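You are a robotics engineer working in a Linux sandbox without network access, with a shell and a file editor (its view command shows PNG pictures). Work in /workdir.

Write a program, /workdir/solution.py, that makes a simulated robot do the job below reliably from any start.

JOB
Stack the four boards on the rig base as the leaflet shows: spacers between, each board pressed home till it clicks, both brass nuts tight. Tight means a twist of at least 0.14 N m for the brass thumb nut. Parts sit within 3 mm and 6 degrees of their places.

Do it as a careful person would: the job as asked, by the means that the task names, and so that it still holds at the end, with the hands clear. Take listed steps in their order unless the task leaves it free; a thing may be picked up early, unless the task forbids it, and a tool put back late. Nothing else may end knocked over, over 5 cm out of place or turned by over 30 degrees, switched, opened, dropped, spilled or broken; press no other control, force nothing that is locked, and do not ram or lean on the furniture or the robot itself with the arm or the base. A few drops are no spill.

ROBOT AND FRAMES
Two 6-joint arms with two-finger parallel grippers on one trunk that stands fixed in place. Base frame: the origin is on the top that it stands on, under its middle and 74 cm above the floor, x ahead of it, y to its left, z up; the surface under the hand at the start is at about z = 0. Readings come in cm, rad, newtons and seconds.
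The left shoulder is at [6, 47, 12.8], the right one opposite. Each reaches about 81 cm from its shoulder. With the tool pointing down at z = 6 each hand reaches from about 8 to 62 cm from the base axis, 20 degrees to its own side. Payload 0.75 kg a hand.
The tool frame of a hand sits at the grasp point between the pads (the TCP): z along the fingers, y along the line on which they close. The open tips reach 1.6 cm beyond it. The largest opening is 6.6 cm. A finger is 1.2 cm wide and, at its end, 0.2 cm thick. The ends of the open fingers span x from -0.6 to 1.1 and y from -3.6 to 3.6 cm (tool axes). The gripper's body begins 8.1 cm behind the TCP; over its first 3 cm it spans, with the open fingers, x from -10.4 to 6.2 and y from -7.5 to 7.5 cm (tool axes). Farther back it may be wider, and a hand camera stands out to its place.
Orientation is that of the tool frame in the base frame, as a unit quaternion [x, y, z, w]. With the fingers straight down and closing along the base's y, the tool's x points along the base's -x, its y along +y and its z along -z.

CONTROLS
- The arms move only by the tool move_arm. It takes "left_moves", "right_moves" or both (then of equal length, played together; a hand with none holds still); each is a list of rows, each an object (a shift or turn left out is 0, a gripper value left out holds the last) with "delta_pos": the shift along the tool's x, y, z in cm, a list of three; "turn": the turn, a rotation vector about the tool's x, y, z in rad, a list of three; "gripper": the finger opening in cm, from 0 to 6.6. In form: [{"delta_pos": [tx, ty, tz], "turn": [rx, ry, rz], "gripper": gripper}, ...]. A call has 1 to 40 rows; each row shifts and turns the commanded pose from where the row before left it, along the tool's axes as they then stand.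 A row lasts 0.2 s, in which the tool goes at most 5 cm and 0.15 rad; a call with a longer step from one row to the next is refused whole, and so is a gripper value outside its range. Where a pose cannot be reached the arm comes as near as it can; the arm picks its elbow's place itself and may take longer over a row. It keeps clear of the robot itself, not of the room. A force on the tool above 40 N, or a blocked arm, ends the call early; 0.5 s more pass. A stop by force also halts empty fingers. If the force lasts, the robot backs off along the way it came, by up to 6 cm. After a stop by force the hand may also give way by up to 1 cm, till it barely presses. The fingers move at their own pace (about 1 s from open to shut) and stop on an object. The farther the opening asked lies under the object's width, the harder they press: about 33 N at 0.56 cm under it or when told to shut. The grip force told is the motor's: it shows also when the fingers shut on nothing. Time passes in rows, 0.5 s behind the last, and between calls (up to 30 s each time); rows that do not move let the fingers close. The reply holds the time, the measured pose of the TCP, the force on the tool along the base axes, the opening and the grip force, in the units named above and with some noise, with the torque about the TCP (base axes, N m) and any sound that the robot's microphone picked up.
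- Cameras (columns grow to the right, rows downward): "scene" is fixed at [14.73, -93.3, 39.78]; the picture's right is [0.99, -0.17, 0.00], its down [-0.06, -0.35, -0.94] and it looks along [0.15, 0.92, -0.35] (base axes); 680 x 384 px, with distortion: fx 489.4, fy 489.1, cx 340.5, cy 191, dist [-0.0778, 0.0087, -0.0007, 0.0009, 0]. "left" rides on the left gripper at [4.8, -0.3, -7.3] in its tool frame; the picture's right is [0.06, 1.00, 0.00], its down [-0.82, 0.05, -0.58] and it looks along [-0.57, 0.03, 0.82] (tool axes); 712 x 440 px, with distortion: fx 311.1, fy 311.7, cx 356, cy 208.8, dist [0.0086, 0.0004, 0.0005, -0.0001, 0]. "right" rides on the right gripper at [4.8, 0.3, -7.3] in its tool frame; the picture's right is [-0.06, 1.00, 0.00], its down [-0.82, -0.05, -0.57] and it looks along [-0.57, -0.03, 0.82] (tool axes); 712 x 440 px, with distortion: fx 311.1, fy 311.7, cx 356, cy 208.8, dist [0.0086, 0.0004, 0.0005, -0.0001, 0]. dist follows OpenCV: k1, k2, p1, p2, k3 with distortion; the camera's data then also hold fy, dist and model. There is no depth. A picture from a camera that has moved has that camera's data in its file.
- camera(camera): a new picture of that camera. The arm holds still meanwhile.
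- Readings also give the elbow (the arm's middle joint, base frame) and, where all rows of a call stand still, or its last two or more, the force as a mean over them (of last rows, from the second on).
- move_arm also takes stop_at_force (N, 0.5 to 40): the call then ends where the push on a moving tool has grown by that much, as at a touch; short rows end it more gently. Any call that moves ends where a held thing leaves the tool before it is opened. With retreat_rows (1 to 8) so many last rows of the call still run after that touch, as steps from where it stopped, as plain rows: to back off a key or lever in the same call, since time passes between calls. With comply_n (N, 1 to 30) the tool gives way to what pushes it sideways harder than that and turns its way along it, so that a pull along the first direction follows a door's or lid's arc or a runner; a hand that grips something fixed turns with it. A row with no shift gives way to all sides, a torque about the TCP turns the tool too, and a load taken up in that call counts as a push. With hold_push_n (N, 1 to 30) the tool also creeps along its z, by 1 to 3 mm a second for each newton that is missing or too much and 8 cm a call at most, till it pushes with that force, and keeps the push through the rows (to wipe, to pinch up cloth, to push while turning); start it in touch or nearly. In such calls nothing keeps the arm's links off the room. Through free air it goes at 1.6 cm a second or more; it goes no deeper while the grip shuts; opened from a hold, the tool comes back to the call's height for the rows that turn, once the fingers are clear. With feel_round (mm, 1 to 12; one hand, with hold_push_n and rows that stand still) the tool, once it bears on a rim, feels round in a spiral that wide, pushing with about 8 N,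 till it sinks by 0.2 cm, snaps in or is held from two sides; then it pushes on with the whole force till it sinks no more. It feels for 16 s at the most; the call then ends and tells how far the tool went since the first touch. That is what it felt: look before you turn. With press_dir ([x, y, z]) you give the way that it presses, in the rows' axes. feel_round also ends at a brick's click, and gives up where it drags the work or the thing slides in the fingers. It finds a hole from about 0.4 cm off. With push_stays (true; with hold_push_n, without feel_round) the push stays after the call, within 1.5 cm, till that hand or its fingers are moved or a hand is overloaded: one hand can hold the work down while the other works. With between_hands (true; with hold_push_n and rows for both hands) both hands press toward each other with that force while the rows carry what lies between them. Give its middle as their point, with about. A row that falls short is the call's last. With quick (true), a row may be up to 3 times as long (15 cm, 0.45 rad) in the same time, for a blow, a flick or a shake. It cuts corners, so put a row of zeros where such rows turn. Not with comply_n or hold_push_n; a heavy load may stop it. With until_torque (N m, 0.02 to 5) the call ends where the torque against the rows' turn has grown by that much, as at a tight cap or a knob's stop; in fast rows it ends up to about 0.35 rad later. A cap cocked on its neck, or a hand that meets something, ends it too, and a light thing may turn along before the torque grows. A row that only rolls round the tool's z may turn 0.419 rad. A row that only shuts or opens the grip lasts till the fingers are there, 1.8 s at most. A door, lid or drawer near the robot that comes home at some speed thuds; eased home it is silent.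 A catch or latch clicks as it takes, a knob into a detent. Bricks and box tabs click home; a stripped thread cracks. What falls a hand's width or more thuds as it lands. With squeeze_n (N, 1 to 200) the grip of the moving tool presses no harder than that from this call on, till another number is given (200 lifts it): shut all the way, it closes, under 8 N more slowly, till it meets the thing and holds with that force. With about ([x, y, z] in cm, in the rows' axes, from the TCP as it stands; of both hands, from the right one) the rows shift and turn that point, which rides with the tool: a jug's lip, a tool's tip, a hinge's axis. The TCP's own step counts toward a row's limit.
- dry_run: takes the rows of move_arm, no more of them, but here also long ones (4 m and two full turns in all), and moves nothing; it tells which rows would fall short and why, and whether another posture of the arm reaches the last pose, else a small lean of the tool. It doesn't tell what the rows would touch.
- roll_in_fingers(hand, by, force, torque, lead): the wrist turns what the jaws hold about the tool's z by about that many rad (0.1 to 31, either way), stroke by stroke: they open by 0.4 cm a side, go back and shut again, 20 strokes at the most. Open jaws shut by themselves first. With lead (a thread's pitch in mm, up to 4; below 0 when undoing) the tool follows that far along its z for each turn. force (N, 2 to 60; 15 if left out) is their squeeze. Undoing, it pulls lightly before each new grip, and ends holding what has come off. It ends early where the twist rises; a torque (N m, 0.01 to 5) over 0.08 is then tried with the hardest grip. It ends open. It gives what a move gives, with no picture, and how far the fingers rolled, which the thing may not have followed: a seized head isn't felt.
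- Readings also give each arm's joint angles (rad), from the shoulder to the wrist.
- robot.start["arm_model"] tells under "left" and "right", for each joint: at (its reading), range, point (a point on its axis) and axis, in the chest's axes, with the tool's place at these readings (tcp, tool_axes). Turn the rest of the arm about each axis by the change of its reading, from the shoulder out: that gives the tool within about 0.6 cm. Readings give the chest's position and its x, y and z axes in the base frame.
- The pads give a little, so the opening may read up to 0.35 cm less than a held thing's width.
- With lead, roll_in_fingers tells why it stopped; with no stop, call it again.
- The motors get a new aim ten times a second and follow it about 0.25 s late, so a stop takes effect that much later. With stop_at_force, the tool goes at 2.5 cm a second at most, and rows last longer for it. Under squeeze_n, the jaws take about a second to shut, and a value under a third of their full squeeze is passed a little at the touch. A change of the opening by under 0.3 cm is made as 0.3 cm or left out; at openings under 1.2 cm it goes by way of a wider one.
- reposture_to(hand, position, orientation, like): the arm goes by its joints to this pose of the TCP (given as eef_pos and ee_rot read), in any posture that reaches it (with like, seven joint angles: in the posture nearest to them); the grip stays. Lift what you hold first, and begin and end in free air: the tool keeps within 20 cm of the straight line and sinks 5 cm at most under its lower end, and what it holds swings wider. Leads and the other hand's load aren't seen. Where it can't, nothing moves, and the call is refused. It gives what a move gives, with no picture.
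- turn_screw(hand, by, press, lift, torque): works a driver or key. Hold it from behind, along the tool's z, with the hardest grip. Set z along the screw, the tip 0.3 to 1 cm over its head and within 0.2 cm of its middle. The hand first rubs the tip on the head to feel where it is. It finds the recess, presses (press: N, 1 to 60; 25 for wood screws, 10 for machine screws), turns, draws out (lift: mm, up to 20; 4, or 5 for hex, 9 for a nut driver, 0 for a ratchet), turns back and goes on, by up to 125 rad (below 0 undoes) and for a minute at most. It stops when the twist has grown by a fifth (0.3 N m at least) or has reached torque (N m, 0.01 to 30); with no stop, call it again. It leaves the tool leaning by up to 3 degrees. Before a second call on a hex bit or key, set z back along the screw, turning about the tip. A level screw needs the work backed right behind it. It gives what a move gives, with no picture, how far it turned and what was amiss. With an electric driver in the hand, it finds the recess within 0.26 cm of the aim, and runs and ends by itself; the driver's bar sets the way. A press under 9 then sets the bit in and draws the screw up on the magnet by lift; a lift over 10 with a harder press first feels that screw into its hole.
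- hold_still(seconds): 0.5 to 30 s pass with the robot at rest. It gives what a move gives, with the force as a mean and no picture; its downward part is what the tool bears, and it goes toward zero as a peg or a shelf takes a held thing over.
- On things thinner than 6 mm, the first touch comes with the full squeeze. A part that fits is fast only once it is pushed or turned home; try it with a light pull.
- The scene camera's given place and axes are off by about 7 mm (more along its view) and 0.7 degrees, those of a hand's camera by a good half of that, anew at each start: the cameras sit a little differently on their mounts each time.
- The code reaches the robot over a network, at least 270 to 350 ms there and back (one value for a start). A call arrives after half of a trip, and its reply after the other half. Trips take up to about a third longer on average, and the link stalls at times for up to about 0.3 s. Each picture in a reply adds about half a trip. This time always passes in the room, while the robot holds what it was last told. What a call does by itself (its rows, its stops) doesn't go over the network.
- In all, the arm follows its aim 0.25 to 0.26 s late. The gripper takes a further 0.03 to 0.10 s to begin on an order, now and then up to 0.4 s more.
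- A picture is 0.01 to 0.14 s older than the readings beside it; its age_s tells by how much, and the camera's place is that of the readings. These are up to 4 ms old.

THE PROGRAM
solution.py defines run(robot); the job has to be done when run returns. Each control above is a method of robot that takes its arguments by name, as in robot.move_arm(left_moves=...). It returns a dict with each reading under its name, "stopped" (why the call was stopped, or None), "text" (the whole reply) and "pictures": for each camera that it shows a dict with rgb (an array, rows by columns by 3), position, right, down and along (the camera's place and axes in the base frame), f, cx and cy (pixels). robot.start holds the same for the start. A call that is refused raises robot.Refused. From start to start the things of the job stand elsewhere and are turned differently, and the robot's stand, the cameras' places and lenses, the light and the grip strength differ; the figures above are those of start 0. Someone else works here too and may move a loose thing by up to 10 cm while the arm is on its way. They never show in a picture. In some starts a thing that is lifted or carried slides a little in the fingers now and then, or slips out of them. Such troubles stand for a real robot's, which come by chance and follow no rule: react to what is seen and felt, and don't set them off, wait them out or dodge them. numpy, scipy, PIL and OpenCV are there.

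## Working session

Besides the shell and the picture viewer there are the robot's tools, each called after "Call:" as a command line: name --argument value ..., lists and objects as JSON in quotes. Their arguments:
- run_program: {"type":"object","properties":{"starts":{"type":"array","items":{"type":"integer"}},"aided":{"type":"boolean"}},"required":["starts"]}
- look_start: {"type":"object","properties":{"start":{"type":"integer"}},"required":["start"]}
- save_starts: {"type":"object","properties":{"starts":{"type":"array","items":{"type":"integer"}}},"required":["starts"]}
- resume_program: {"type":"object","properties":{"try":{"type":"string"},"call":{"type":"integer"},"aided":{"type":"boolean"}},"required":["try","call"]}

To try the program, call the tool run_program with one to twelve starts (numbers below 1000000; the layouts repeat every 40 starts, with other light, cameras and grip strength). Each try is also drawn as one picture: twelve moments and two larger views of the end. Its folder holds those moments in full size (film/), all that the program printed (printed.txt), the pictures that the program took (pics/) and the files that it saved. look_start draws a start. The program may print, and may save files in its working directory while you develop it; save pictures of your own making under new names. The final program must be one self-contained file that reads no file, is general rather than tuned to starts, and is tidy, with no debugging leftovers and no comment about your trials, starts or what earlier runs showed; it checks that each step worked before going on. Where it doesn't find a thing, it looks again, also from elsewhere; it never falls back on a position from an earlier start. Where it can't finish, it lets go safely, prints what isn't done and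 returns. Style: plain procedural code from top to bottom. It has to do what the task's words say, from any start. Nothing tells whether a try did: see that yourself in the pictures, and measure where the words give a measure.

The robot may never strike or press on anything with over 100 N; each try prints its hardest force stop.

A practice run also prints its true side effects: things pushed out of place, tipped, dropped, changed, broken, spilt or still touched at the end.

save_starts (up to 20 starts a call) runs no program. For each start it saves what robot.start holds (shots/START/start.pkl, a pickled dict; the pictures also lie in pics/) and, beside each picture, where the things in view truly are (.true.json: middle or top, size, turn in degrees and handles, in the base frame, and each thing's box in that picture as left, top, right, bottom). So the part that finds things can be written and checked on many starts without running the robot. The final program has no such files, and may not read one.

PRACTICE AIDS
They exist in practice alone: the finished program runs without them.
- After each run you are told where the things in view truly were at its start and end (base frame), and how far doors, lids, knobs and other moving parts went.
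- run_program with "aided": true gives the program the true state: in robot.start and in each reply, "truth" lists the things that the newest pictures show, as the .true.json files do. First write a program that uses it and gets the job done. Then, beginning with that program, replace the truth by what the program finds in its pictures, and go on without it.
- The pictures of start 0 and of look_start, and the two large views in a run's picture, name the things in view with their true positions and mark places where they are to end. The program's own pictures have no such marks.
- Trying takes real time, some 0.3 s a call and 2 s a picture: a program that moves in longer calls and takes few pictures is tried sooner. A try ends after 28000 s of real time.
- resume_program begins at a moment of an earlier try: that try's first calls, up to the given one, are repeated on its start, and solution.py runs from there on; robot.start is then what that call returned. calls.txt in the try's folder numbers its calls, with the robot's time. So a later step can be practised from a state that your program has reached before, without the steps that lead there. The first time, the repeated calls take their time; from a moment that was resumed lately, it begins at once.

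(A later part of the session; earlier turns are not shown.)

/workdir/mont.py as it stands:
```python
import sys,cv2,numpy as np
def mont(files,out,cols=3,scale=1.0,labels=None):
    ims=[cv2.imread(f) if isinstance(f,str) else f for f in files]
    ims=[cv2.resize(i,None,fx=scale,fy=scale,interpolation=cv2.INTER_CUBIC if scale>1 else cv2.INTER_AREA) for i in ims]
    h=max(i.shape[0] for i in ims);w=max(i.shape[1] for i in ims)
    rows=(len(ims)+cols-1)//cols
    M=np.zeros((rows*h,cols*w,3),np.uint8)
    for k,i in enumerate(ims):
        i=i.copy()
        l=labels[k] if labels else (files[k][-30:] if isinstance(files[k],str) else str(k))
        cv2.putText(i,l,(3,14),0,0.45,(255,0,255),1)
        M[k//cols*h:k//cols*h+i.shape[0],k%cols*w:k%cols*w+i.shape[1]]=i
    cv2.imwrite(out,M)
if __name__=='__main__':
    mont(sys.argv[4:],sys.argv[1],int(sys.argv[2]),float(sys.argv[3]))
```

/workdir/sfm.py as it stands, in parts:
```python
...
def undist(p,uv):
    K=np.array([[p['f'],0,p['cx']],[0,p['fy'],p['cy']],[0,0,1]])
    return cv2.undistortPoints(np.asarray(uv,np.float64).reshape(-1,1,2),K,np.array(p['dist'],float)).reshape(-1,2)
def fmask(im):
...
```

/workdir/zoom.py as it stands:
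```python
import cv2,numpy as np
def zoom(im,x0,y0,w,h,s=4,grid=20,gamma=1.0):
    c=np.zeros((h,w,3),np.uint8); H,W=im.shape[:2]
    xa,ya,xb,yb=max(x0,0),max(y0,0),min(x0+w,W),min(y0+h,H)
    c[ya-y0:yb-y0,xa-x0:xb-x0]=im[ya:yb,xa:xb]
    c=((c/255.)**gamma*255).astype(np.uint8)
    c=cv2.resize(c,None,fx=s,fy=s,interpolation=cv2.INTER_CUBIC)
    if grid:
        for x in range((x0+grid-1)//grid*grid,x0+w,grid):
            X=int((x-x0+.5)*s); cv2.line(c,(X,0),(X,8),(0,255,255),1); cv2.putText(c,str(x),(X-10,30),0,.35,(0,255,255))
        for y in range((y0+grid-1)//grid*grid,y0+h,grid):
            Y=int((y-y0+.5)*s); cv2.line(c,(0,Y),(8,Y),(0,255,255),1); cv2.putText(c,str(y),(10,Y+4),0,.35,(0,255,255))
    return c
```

```bash
cd /workdir; sed 's/np.float64//g; s/array//g' runs/011_start0/printed.txt | cut -c1-200 | head -120
```

```text
[('spacer', [21.6, -1.8]), ('blue', [33.8, -39.0]), ('green', [42.6, -37.1]), ('red', [33.2, -4.8]), ('white', [41.7, -7.6]), ('spacer', [25.5, -13.8]), ('spacer', [15.9, -27.8]), ('spacer', [18.8, -1
picked n 44 rigframe [-9.49  8.48  4.64] open 1.07 gf 33.1 F [-1.1, 0.3, -5.3] stop None {}
True ((0.9689922480620154), 125, ([ 0.  ,  0.01,  0.04, -0.  , -0.  , -0.  ])) ((0.6), 24, ([-0.06, -0.06,  0.  , -0.  , -0.02, -0.  ])) held [-0.02 -0.06  1.96]
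aligned [ 0.84  0.33  2.23  0.36 -0.31 -0.25]
down [ 0.05 -0.43  5.22 -0.21  0.15  0.07] [0.8, 0.8, 3.1]
low [-0.77 -0.25 -0.95 -0.05 -0.24  0.19]
True ((0.7571428571428571), 53, ([-0.04,  0.01,  0.03, -0.  , -0.  ,  0.  ]))
True ((0.9726027397260274), 142, ([ 0.05,  0.  , -0.01, -0.  ,  0.  ,  0.  ]))
picked n 69 rigframe [-13.66  20.72   4.52] open 1.04 gf 32.8 F [0.1, 0.6, -6.1] stop None {}
True ((0.9733333333333334), 146, ([-0.03,  0.  , -0.01,  0.  ,  0.  , -0.  ])) ((0.16216216216216217), 6, ([-0.03,  0.06, -0.02,  0.  ,  0.  , -0.  ])) held [0.48 0.   2.17]
aligned [ 0.02 -0.17 -0.17  0.2   0.13 -0.03]
down [ 1.61 -0.42  5.73  0.08 -0.22 -0.28] [0.2, 3.1, 3.5]
low [ 1.11 -0.3  -2.1  -0.3  -0.14 -0.05]
True ((0.7156862745098039), 73, ([-0.03, -0.  , -0.02,  0.  , -0.  , -0.  ]))
True ((0.9754601226993865), 159, ([ 0.03,  0.  ,  0.01, -0.  ,  0.  , -0.  ]))
picked n 97 rigframe [  7.23 -14.29   4.48] open 5.51 gf 33.1 F [-1.0, -0.3, -4.7] stop None {}
False ((0.3023255813953488), 13, ([ 0.14,  0.  ,  0.  , -0.  , -0.  ,  0.04])) ((0.8082191780821918), 59, ([-0.19, -0.07, -0.03,  0.  ,  0.  , -0.  ]))
 ((0.3023255813953488), 13, ([ 0.14,  0.  ,  0.  , -0.  , -0.  ,  0.04])) ((0.8767123287671232), 64, ([-0.04,  0.  ,  0.01, -0.01,  0.  , -0.  ])) held [ 0.24 -0.06  0.8 ]
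aligned [ 0.03 -0.54  0.16 -0.28 -0.12  0.03]
down [-2.89 -0.73 -0.39 -0.34  0.77  0.03] [-0.1, -1.5, 13.0]
feel n 111 rigframe [-0.12  0.48  4.73] open 5.51 gf 32.9 F [-1.9, -1.8, -1.2] stop stopped in row 3 (right hand): it sank and bears again, or is held from two sides; the commanded pose is now the mea
low [ -0.71  -1.63 -13.33  -0.22   0.09  -0.13]
press 8 n 115 rigframe [0.09 0.52 4.83] open 5.51 gf 33.0 F [-4.9, 0.0, 9.8] stop None {}
[-1.6  -2.77 -4.12 -0.23 -0.07 -0.14]
((0.7945205479452054), 58, ([ 0.03,  0.  , -0.02,  0.01, -0.  ,  0.  ])) [([35.7, -21.9, 4.0], [2.8, 5.1], 1)]
press 15 n 117 rigframe [0.09 0.53 4.76] open 5.51 gf 32.9 F [-5.0, -2.5, 17.2] stop None {}
[-1.6  -2.9  -3.39 -0.48  0.01 -0.15]
((0.821917808219178), 60, ([ 0.02,  0.  , -0.02,  0.  ,  0.01,  0.  ])) [([35.6, -21.9, 3.9], [2.8, 5.1], 0)]
press 25 n 119 rigframe [0.1  0.54 4.66] open 5.51 gf 32.4 F [-10.4, -5.3, 27.9] stop None {}
[-1.66 -3.01 -2.34 -0.72  0.25 -0.15]
((0.8493150684931506), 62, ([ 0.05,  0.  , -0.12, -0.  ,  0.02,  0.  ])) [([35.6, -21.9, 3.9], [2.8, 5.0], 0)]
True ((0.963855421686747), 80, ([ 0.07,  0.03, -0.  , -0.  , -0.  ,  0.  ]))
picked n 130 rigframe [-7.34 -6.74  4.63] open 1.09 gf 33.1 F [0.2, -0.6, -5.5] stop None {}
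True ((0.9620253164556962), 76, ([ 0.05, -0.01, -0.01, -0.  ,  0.  ,  0.  ])) ((0.575), 23, ([-0.05, -0.06, -0.01, -0.  ,  0.04,  0.  ])) held [ 0.26 -0.06  2.01]
aligned [ 0.35  0.2   1.06  0.26 -0.22 -0.23]
down [ 0.56 -1.06  4.46 -0.32  0.02  0.42] [0.4, 2.0, 2.7]
low [-0.39  0.06 -0.82 -0.11  0.11 -0.  ]
True ((0.7846153846153846), 51, ([-0.03,  0.01,  0.04, -0.  ,  0.  , -0.  ]))
True ((0.9178082191780822), 67, ([ 0.03,  0.01, -0.05, -0.  ,  0.  ,  0.  ]))
picked n 153 rigframe [-10.05  -1.51   4.5 ] open 1.07 gf 33.0 F [1.3, -0.2, -4.3] stop None {}
True ((0.9519230769230769), 99, ([-0.05,  0.01,  0.01,  0.  ,  0.  , -0.  ])) ((0.55), 22, ([-0.07, -0.06, -0.03, -0.  ,  0.04,  0.  ])) held [ 0.26 -0.06  1.76]
aligned [ 0.44 -0.08  0.17  0.28 -0.03 -0.04]
down [ 0.16 -0.63  6.31  0.04 -0.15 -0.07] [-0.9, -0.6, 3.4]
low [ 0.04 -0.23 -1.37 -0.1  -0.17  0.19]
True ((0.8115942028985508), 56, ([-0.01,  0.01, -0.02,  0.  ,  0.  ,  0.  ]))
True ((0.9181818181818182), 101, ([ 0.04, -0.03,  0.03,  0.  ,  0.  , -0.  ]))
picked n 180 rigframe [-2.36 17.65  4.14] open 5.51 gf 32.6 F [-0.4, 1.1, -5.3] stop None {}
False (0.0, 0, ([0., 0., 0., 0., 0., 0.])) ((0.8493150684931506), 62, ([-0.16, -0.06,  0.04, -0.  ,  0.01, -0.  ]))
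 (0.0, 0, ([0., 0., 0., 0., 0., 0.])) ((0.8493150684931506), 62, ([-0.,  0., -0.,  0.,  0., -0.])) held [ 0.23 -0.06  0.92]
aligned [ 0.02 -0.04 -0.2  -0.15  0.01  0.18]
down [ 0.44 -1.54  5.    0.18  0.34 -0.32] [-1.3, -0.5, 1.9]
low [  0.31  -1.51 -10.4   -0.43   0.07  -0.3 ]
press 8 n 194 rigframe [-0.01  0.35  6.37] open 5.51 gf 32.4 F [-0.5, 2.4, 13.7] stop None {}
[-0.48 -1.24 -1.75 -0.67  0.15 -0.15]
((0.821917808219178), 60, ([ 0.08, -0.01, -0.02,  0.01, -0.01,  0.  ])) [([35.6, -22.0, 5.4], [4.2, 6.6], 1)]
press 15 n 196 rigframe [-0.06  0.4   6.26] open 5.51 gf 33.5 F [-1.6, 2.3, 17.3] stop None {'heard': 'snap, snap'}
[ 0.02 -1.77 -0.64 -0.75  0.23 -0.08]
((0.8356164383561644), 61, ([ 0.06, -0.  , -0.01,  0.  ,  0.01,  0.  ])) [([35.6, -22.0, 5.2], [4.1, 6.4], 0)]
press 25 n 198 rigframe [-0.07  0.43  6.18] open 5.54 gf 32.7 F [-5.9, -2.8, 28.7] stop None {}
[ 0.04 -1.99  0.18 -1.07  0.23 -0.08]
((0.821917808219178), 60, ([ 0.07, -0.  , -0.01,  0.  ,  0.01,  0.  ])) [([35.6, -22.0, 5.2], [4.1, 6.3], 0)]
True ((1.0), 43, ([-0.02, -0.01,  0.04,  0.  ,  0.  ,  0.  ]))
picked n 211 rigframe [-17.71   0.38   4.52] open 1.04 gf 32.6 F [0.3, 0.4, -5.2] stop None {}
True ((0.9850746268656716), 66, ([ 0.01,  0.04, -0.04, -0.  , -0.  , -0.  ])) ((0.42105263157894735), 16, ([-0.07, -0.07, -0.01, -0.  ,  0.04,  0.  ])) held [0.4 0.  1.9]
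aligned [ 0.08  0.42  0.39  0.18  0.18 -0.16]
down [ 0.43 -0.71  5.44 -0.41 -0.16 -0.07] [-0.3, 1.8, 3.6]
low [ 0.64 -0.42 -1.93  0.26 -0.07 -0.24]
True ((0.8484848484848485), 56, ([ 0.01, -0.01, -0.  , -0.  , -0.  ,  0.  ]))
True ((0.9636363636363636), 53, ([ 0.01, -0.01,  0.04, -0.  , -0.  , -0.  ]))
picked n 234 rigframe [-16.59   4.06   4.62] open 1.04 gf 32.8 F [1.1, 0.1, -5.2] stop None {}
True ((0.9487179487179487), 74, ([-0.03,  0.01, -0.06,  0.  , -0.  ,  0.  ])) ((0.48717948717948717), 19, ([-0.06, -0.05, -0.01, -0.  ,  0.05,  0.  ])) held [0.36 0.   2.11]
aligned [-1.43  0.9   0.01 -0.26  0.27  0.16]
down [-1.83  0.27 -0.09 -0.26  0.26  0.15] [-2.2, -5.4, 8.8]
feel n 246 rigframe [-0.4   4.32  7.35] open 1.04 gf 33.0 F [-1.3, -1.4, 0.7] stop stopped in row 3 (right hand): it sank and bears again, or is held from two sides; the commanded pose is now the meas
low [ 0.71 -1.07 -2.04 -0.05  0.01 -0.48]
True ((0.875), 63, ([-0.01,  0.01,  0.03,  0.  , -0.  , -0.  ]))
True ((0.9397590361445783), 78, ([ 0.01, -0.  ,  0.  ,  0.  , -0.  ,  0.  ]))
picked n 259 rigframe [ -1.57 -16.46   4.49] open 5.51 gf 32.7 F [0.3, 1.3, -5.1] stop None {}
False (0.0, 0, ([0., 0., 0., 0., 0., 0.])) ((0.863013698630137), 63, ([-0.17, -0.06,  0.  , -0.  ,  0.  ,  0.  ]))
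 (0.0, 0, ([0., 0., 0., 0., 0., 0.])) ((0.8767123287671232), 64, ([-0.,  0., -0.,  0.,  0., -0.])) held [ 0.17 -0.06  0.85]
aligned [-0.02  0.12 -0.49  0.25 -0.18 -0.19]
down [-0.04 -1.12  5.06 -0.07 -0.01  0.43] [0.6, 1.1, 2.8]
low [-0.05 -1.2  -9.99 -0.33  0.22 -0.23]
press 8 n 271 rigframe [-0.05  0.3   7.91] open 5.51 gf 32.8 F [-1.1, 2.5, 13.3] stop None {}
[-0.13 -1.41 -1.24 -0.49  0.38 -0.25]
((0.8356164383561644), 61, ([ 0.01, -0.  , -0.  ,  0.  , -0.  , -0.  ])) [([35.6, -22.0, 7.0], [5.8, 8.2], 1)]
press 15 n 273 rigframe [-0.05  0.3   7.91] open 5.51 gf 32.8 F [-1.4, 1.6, 16.8] stop None {}
[-0.13 -1.41 -1.23 -0.57  0.46 -0.25]
((0.8493150684931506), 62, ([ 0.,  0.,  0.,  0.,  0., -0.])) [([35.6, -22.0, 7.0], [5.8, 8.2], 1)]
press 25 n 275 rigframe [-0.06  0.29  7.9 ] open 5.51 gf 32.9 F [-3.9, -1.0, 26.7] stop None {}
[-0.03 -1.33 -1.09 -0.89  0.78 -0.25]
((0.8356164383561644), 61, ([ 0.02,  0.  , -0.01,  0.  , -0.  , -0.  ])) [([35.6, -22.0, 7.0], [5.8, 8.3], 1)]
True ((0.9512195121951219), 39, ([0.01, 0.  , 0.02, 0.  , 0.  , 0.  ]))
picked n 292 rigframe [-19.13  -5.22   4.49] open 1.09 gf 33.5 F [-1.2, 0.6, -5.4] stop None {}
True ((0.9420289855072463), 65, ([ 0.03,  0.01, -0.  , -0.  , -0.  ,  0.  ])) ((0.5641025641025641), 22, ([-0.11, -0.05, -0.01, -0.  , -0.02, -0.  ])) held [ 0.28 -0.05  1.87]
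aligned [-0.41 -0.35 -0.15  0.18 -0.14 -0.08]
down [-0.48 -0.39  5.7  -0.28 -0.02  0.36] [-0.1, 1.9, 3.8]
low [ 0.27 -0.06 -1.47  0.05 -0.04 -0.13]
True ((0.9285714285714286), 65, ([-0.01,  0.  , -0.04, -0.  , -0.  , -0.  ]))
True ((0.9722222222222222), 70, ([-0.01,  0.01,  0.04, -0.  ,  0.  ,  0.  ]))
picked n 324 rigframe [-16.5  -12.67   4.48] open 1.09 gf 32.7 F [0.6, -1.6, -4.6] stop None {}
True ((0.961038961038961), 74, ([-0.01, -0.02, -0.04,  0.  , -0.  , -0.  ])) ((0.725), 29, ([-0.13, -0.05,  0.03,  0.  ,  0.  , -0.  ])) held [ 0.22 -0.05  1.98]
aligned [ 0.38  0.23  0.48  0.13  0.12 -0.09]
down [-0.38  0.17  5.13 -0.23 -0.   -0.11] [-0.1, 1.0, 4.0]
low [-0.92 -0.38  0.01  0.22 -0.13 -0.25]
True ((0.875), 56, ([-0.01,  0.  ,  0.  ,  0.  , -0.  ,  0.  ]))
True ((0.9642857142857143), 81, ([ 0.  ,  0.01, -0.02,  0.  ,  0.  , -0.  ]))
picked n 351 rigframe [ 6.25 15.07  4.3 ] open 5.51 gf 32.5 F [0.3, -1.2, -5.1] stop None {}
False (0.0, 0, ([0., 0., 0., 0., 0., 0.])) ((0.6301369863013698), 46, ([-0.2 , -0.07, -0.01, -0.  ,  0.01, -0.  ]))
 (0.0, 0, ([0., 0., 0., 0., 0., 0.])) ((0.7808219178082192), 57, ([ 0.01,  0.01, -0.02,  0.01, -0.  ,  0.  ])) held [ 0.26 -0.06  0.99]
aligned [-1.02 -1.32 -0.42 -0.14  0.13  0.24]
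down [ 0.01 -0.8   5.23 -0.49  0.28 -0.11] [1.1, 2.3, 4.1]
press 8 n 365 rigframe [-0.04  0.36  9.86] open 5.51 gf 33.6 F [-2.8, -0.6, 8.2] stop None {}
[-0.18 -1.11 -2.63 -0.64  0.44 -0.19]
((0.7671232876712328), 56, ([ 0.04, -0.  , -0.02,  0.  , -0.  ,  0.  ])) [([35.6, -22.0, 8.8], [7.6, 10.0], 1)]
press 15 n 367 rigframe [-0.06  0.4   9.68] open 5.51 gf 32.9 F [-1.3, -0.3, 17.2] stop None {'heard': 'snap, snap'}
[-0.01 -1.45 -0.83 -0.64  0.44 -0.2 ]
((0.726027397260274), 53, ([ 0.02, -0.  , -0.01, -0.  ,  0.01, -0.  ])) [([35.6, -22.0, 8.6], [7.4, 9.7], 0)]
press 25 n 369 rigframe [-0.06  0.4   9.67] open 5.51 gf 32.3 F [-3.3, -2.4, 27.7] stop None {}
[-0.01 -1.52 -0.71 -0.72  0.53 -0.19]
```

View /workdir/runs/011_start0/film.png

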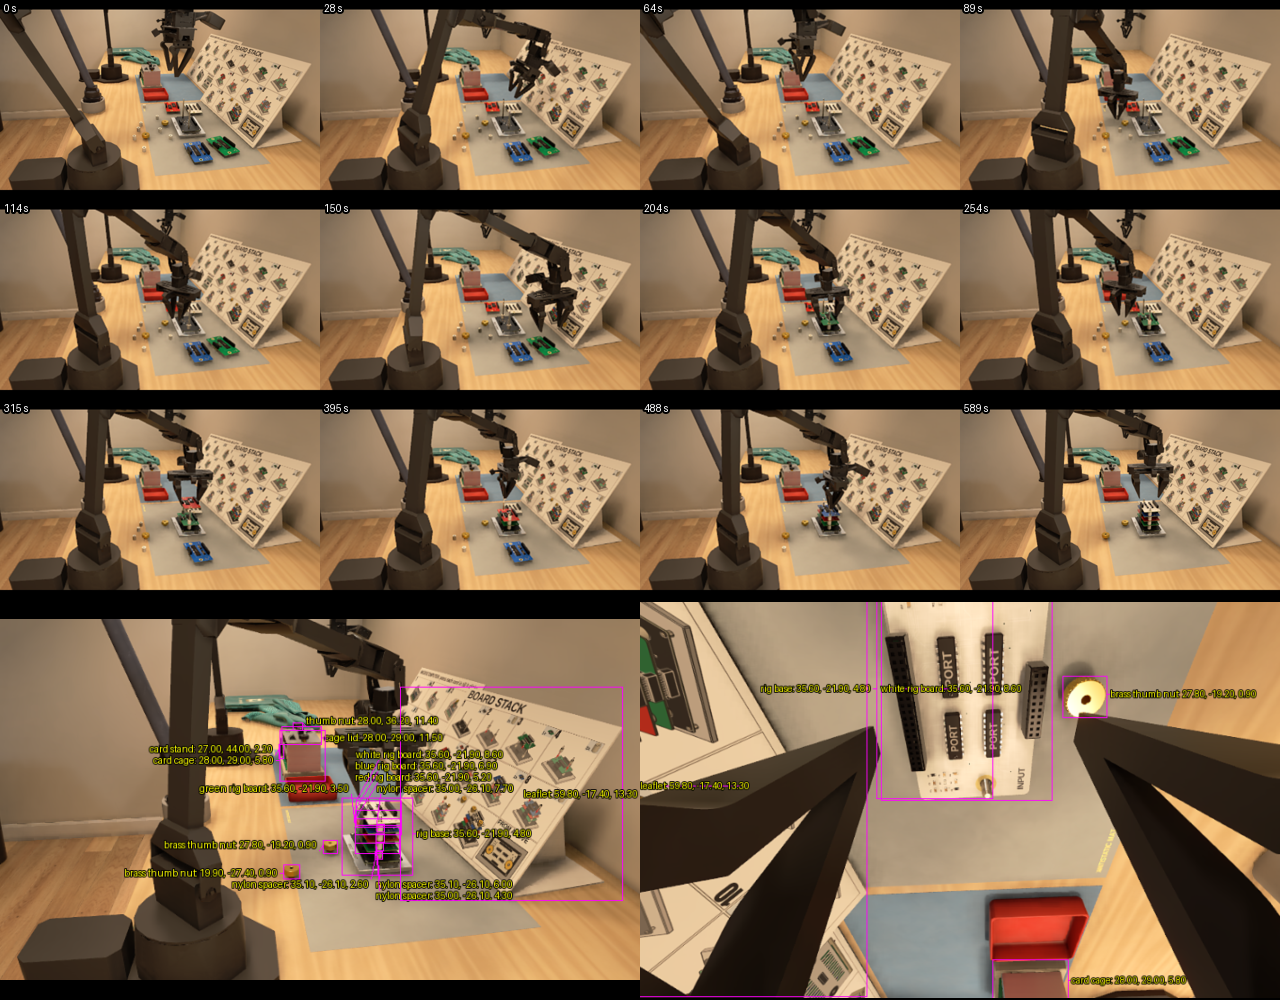

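```bash
cd /workdir; ls; ls runs; cat mk.sh; wc -l src/*.py devhook.py dev.py exp/*.py
```

```text
an1.py
an2.py
an3.py
ba1.py
ba2.py
ba3.py
ba4.py
ba5.py
base0.py
cal1.py
cal2.py
dev.py
devhook.py
ex1.py
ex2.py
ex3.py
ex4.py
exp
fing.py
geo.py
kin.py
lib0.py
mk.sh
mont.py
pics
plot.py
prof.py
runs
sfm.py
shots
solution.py
src
start0
tab.py
tab2.py
tmp
zoom.py
002_start1
004_start0
005_start0
006_start0
006_start1
006_start5
007_start3
008_start0
008_start25
009_start0
010_start1
010_start14
010_start19
010_start27
010_start3
010_start36
010_start38
010_start9
011_start0
#!/bin/bash
# mk.sh exp.py : build solution.py = src + dev hooks + experiment
cat /workdir/src/*.py /workdir/devhook.py $1 > /workdir/solution.py; python3 -c "import ast;ast.parse(open('/workdir/solution.py').read())"
  124 src/a_geom.py
  126 src/b_edges.py
  309 src/c_move.py
  104 src/d_find.py
  138 src/e_job.py
   44 devhook.py
   33 dev.py
   14 exp/e1.py
   27 exp/e2.py
   23 exp/e3.py
   38 exp/e4.py
  980 total
```

```bash
cd /workdir; cat src/a_geom.py src/b_edges.py
```

```text
"""Stack four boards with spacers on the rig base and tighten the two brass nuts (right arm, hand camera).

Lengths are in cm. Poses are 4 x 4 matrices. A "read" pose is what the motors report; a "true" pose is
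that reading corrected by the calibration, which the program fits to its pictures of the rig.
"""
import cv2
import numpy as np
from scipy.optimize import least_squares
from scipy.spatial.transform import Rotation

# The parts. Their own x points from the short header to the long one, y along the board, z up.
ORDER = ["green", "red", "blue", "white"]
PLATE_HALF, PLATE_TOP = (4.6, 6.9), 1.2
RIG_HALF, RIG_TOP = (3.4, 5.8), 1.96
SCREW_AT, SCREW_R = (2.945, 5.345, 2.03), 0.226
HOLE_X, HOLE_Y, HOLE_R, RING_R = -0.6, 4.2, 0.285, 0.525
ROD_TOP = 9.6
BOARD_HALF, BOARD_THICK, BOARD_LYING, HEADER_HIGH = (2.8, 5.0), 0.16, 1.26, 1.05
ROUND = {"spacer": dict(r=0.6, bore=0.26, high=1.5, hem=0.0), "nut": dict(r=1.27, bore=0.27, high=1.7, hem=0.8)}
LEVEL = ROUND["spacer"]["high"] + BOARD_THICK

# The hand and the arm.
TIP, OPEN = 1.6, 6.6
FINGER = np.array([[0.92, 0, 1.53], [0.92, 0.16, 1.53], [-0.09, 0, 1.53], [2.23, 3.52, -5.5], [-2.9, 0.7, -5.5]])  # its hull
SAFE = 14.0  # at this height the hand and its load clear the rods
JOINTS = [0, 1, 3, 4, 5, 6]
FRICTION = np.array([5, 10, 8, 2, 3, 5]) / 1000  # how far each joint trails its command, in rad
# How large the calibration's numbers may be: joint offsets, the camera's shift and turn on its mount, joint sag.
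NUMBER_SPREAD = np.r_[1e-6, 0.012, 0.012, [0.035] * 3, [0.4] * 3, [0.008] * 3, 1e-6, 0.005, 0.005, 0.04, 0.03, 1e-6]
X, Y, Z = np.eye(3)

S = {}  # what is known of this run: readings, calibration, the rig and the parts


class Failed(Exception):
    """A step that could not be done."""


# ---------------------------------------------------------------- poses

def rot(vector):
    return cv2.Rodrigues(np.array(vector, float))[0]


def rotvec(matrix):
    skew = np.array([matrix[2, 1] - matrix[1, 2], matrix[0, 2] - matrix[2, 0], matrix[1, 0] - matrix[0, 1]]) / 2
    sine, cosine = np.linalg.norm(skew), (np.trace(matrix) - 1) / 2
    if cosine < -0.99:
        return cv2.Rodrigues(np.ascontiguousarray(matrix))[0].ravel()
    return skew * (np.arctan2(sine, cosine) / sine if sine > 1e-12 else 1.0)


def pose(position=(0, 0, 0), axes=np.eye(3)):
    result = np.eye(4)
    result[:3, :3], result[:3, 3] = axes, position
    return result


def inverse(T):
    return pose(-T[:3, :3].T @ T[:3, 3], T[:3, :3].T)


def carry(T, points):
    return np.asarray(points, float) @ T[:3, :3].T + T[:3, 3]


def nudge(T, step):
    """T shifted by step[:3] and turned about its own origin by step[3:], both along the outer axes."""
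    return pose(T[:3, 3] + step[:3], rot(step[3:]) @ T[:3, :3])


def gap(goal, T):
    """The step by which nudge takes T to goal."""
    return np.r_[goal[:3, 3] - T[:3, 3], rotvec(goal[:3, :3] @ T[:3, :3].T)]


def lifted(T, height):
    return pose(T[:3, 3] + height * Z, T[:3, :3])


def flat(x, y, yaw, z=0.0):
    return pose([x, y, z], rot(yaw * Z))


def yaw_of(T):
    return np.arctan2(T[1, 0], T[0, 0])


def wrap(angle):
    return (angle + np.pi) % (2 * np.pi) - np.pi


def hand(position, yaw=0.0, lean=0.0):
    """A tool pose with the fingers down, the camera looking toward yaw, the fingers leant that way by lean."""
    return pose(position, rot(yaw * Z) @ rot((np.pi - lean) * Y))


# ---------------------------------------------------------------- the arm's model

def chain(q):
    """The joints' axes and points, and the read tool pose, at the six joint angles q."""
    model, T, axes, points = S["arm"], S["chest"], [], []
    for j, angle in zip(JOINTS, q):
        axis, point = np.array(model["axis"][j]) / np.linalg.norm(model["axis"][j]), np.array(model["point"][j])
        axes.append(T[:3, :3] @ axis)
        points.append(carry(T, point))
        turn = rot(axis * (angle - model["at"][j]))
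        T = T @ pose(point - turn @ point, turn)
    u, _, vt = np.linalg.svd(np.array(model["tool_axes"]).T)
    return np.array(axes), np.array(points), T @ pose(model["tcp"], u @ vt)


def jacobian(q):
    axes, points, tool = chain(q)
    return np.vstack([np.cross(axes, tool[:3, 3] - points).T, axes.T])


def link_data(q):
    """The joints' axes and points, and a measure of the torque that the arm's weight puts on each."""
    axes, points, tool = chain(q)
    masses = [(points[2], 0.7, 2), (points[3], 0.6, 3), (carry(tool, [-0.7, 0, -12]), 1.0, 6)]
    load = [sum(mass * np.cross(place - points[j], -Z) @ axes[j] for place, mass, joints in masses if j < joints)
            for j in range(6)]
    return axes, points, np.array(load) / 50


# ---------------------------------------------------------------- pictures and outlines

def project(view, camera, points):
    local = carry(inverse(camera), points)
    depth = np.maximum(local[..., 2], 0.5)
    x, y = local[..., 0] / depth, local[..., 1] / depth
    k1, k2, p1, p2, k3 = view["dist"]
    r2 = np.minimum(x * x + y * y, 9.0)
    gain = 1 + r2 * (k1 + r2 * (k2 + r2 * k3))
    return np.stack([view["f"] * (x * gain + 2 * p1 * x * y + p2 * (r2 + 2 * x * x)) + view["cx"],
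                     view["fy"] * (y * gain + p1 * (r2 + 2 * y * y) + 2 * p2 * x * y) + view["cy"]], -1)


def sample(image, pixels, method=cv2.INTER_LINEAR):
    pixels = np.atleast_2d(pixels).astype(np.float32)
    pixels = pixels[None] if pixels.ndim == 2 else pixels
    return cv2.remap(image, pixels[..., 0], pixels[..., 1], method)


# An outline has one row for each edge point: place, direction along the edge, direction outward,
# the colour mix that falls outward (zeros: any change of colour), and how far lower the edge shows where
# its side faces the camera.

def side(a, b, outward, mix, count, drop=0.0):
    a, b = np.array(a, float), np.array(b, float)
    rest = np.r_[(b - a) / np.linalg.norm(b - a), outward, mix, drop]
    return np.c_[np.linspace(a, b, count), np.tile(rest, (count, 1))]


def rectangle(half, z, mix, drop=0.0):
    (hx, hy), sides = half, []
    for s in (-1, 1):
        sides.append(side([s * hx, 0.4 - hy, z], [s * hx, hy - 0.4, z], s * X, mix, 28, drop))
        sides.append(side([0.4 - hx, s * hy, z], [hx - 0.4, s * hy, z], s * Y, mix, 18, drop))
    return np.vstack(sides)


def circle(centre, radius, mix, count):
    angle = np.arange(count) * 2 * np.pi / count
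    outward = np.c_[np.cos(angle), np.sin(angle), 0 * angle]
    return np.c_[centre + radius * outward, np.cross(Z, outward), outward, np.tile(np.r_[mix, 0], (count, 1))]


GREY = np.ones(3) / 3
COLOUR_MIX = {"green": [-0.7, 0.7, 0], "red": [0.7, -0.7, 0], "blue": [-0.7, 0, 0.7], "white": GREY}
RING_MIX = {"green": [0.8, 0.2, 0], "red": [0, 0.8, 0.2], "blue": [0.7, 0.3, -0.3], "white": [0.5, 0.5, -1.2]}


def rig_outline():
    screws = [circle(np.multiply(SCREW_AT, [sx, sy, 1]), SCREW_R, GREY, 10) for sx in (-1, 1) for sy in (-1, 1)]
    return np.vstack([rectangle(RIG_HALF, RIG_TOP, -GREY, 0.07), rectangle(PLATE_HALF, PLATE_TOP, GREY, 0.09)] + screws)


def board_outline(colour):
    edge = rectangle(BOARD_HALF, 0, COLOUR_MIX[colour], 0.025)
    beside_header = (np.abs(edge[:, 6]) > 0.5) & (np.abs(edge[:, 1]) < np.where(edge[:, 0] > 0, 2.8, 1.5))
    rings = [circle([HOLE_X, s * HOLE_Y, 0], RING_R, RING_MIX[colour], 20) for s in (-1, 1)]
    holes = [circle([HOLE_X, s * HOLE_Y, 0], HOLE_R, -GREY, 10) for s in (-1, 1)]
    return np.vstack([edge[~beside_header]] + rings + holes)


def round_outline(kind):
    top = ROUND[kind]["high"] * Z
    return np.vstack([circle(top, ROUND[kind]["r"], np.zeros(3), 36), circle(top, ROUND[kind]["bore"], -GREY, 12)])


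def find_edges(view, camera, outline, place, reach):
    """Seek each outline point across its edge. Gives the points (in the outline's frame), their pixels,
    the edges' normals in the picture, and how many points were in view."""
    points = outline[:, :3].copy()
    facing = ((carry(inverse(place), camera[:3, 3]) - points) * outline[:, 6:9]).sum(1) > 0
    points[:, 2] -= facing * outline[:, 12]
    eye = inverse(place) @ camera
    pixel = project(view, eye, points)
    along = project(view, eye, points + 0.01 * outline[:, 3:6]) - pixel
    along /= np.linalg.norm(along, axis=1)[:, None] + 1e-12
    normal = along[:, ::-1] * [1, -1]
    normal *= np.sign((normal * (project(view, eye, points + 0.01 * outline[:, 6:9]) - pixel)).sum(1))[:, None]
    offsets = np.arange(-reach - 1, reach + 1.01, 0.25)
    track = pixel[:, None] + normal[:, None] * offsets[:, None]
    profile = sum(sample(view["rgb"], track + k * along[:, None], cv2.INTER_CUBIC) for k in (-1, 0, 1)) / 3
    change, mix = profile[:, :-6] - profile[:, 6:], outline[:, None, 9:12]
    fall = np.where(mix.any(2), (change * mix).sum(2), np.linalg.norm(change, axis=2))
    best = fall[:, 1:-1].argmax(1) + 1
    before, peak, after = (fall[np.arange(len(fall)), best + k] for k in (-1, 0, 1))
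    offset = offsets[best + 3] + 0.25 * np.clip((before - after) / (2 * (before - 2 * peak + after) - 1e-6), -1, 1)
    found = pixel + normal * offset[:, None]
    in_view = sample(view["clear"], pixel, cv2.INTER_NEAREST)[0] > 0
    good = in_view & (sample(view["clear"], found, cv2.INTER_NEAREST)[0] > 0) & (peak > 7) & (peak >= np.maximum(before, after))
    return points[good], found[good], normal[good], in_view.sum()


def fit_outline(view, camera, outline, place, slack, reaches):
    """Move an outline from place till it lies on the picture's edges; slack tells how far (cm, rad) it may
    go along and about each axis. Gives its pose, the share of its visible points that fit, their number, and
    the root of the information that the picture holds on a nudge of that pose."""
    slack = np.r_[np.maximum(slack, 1e-5), 0.3]
    state = np.zeros(7)  # the nudge, and by how many pixels bright areas bleed outward
    for reach in reaches:
        points, found, normal, in_view = find_edges(view, camera, outline, nudge(place, state[:6]), reach)
        if len(points) < 8:
            return place, 0.0, 0, np.zeros((6, 6))
        bleed = edge_signs(outline, points)

        def misses(step):
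            moved = carry(nudge(place, step[:6]), points)
            return ((project(view, camera, moved) - found) * normal).sum(1) + bleed * step[6]

        for _ in range(4):
            miss = misses(state)
            slope = np.stack([(misses(state + 1e-4 * e) - miss) / 1e-4 for e in np.eye(7)], 1)
            weight = 1 / (1 + (miss / (0.1 + reach / 5)) ** 2) ** 2 / 0.5 ** 2
            normal_matrix = slope.T @ (slope * weight[:, None])
            state = state - np.linalg.solve(normal_matrix + np.diag(slack ** -2), slope.T @ (miss * weight) + state / slack ** 2)
    fitting = int((np.abs(misses(state)) < 0.8).sum())
    normal_matrix[6, 6] += slack[6] ** -2
    information = normal_matrix[:6, :6] - np.outer(normal_matrix[:6, 6], normal_matrix[6, :6]) / normal_matrix[6, 6]
    values, vectors = np.linalg.eigh(information)
    return nudge(place, state[:6]), fitting / max(in_view, 1), fitting, (vectors * np.sqrt(np.maximum(values, 0))).T


def edge_signs(outline, points):
    nearest = np.abs(points[:, None, :2] - outline[None, :, :2]).sum(2).argmin(1)
    return np.clip(outline[nearest, 9:12].sum(1), -1, 1)
```

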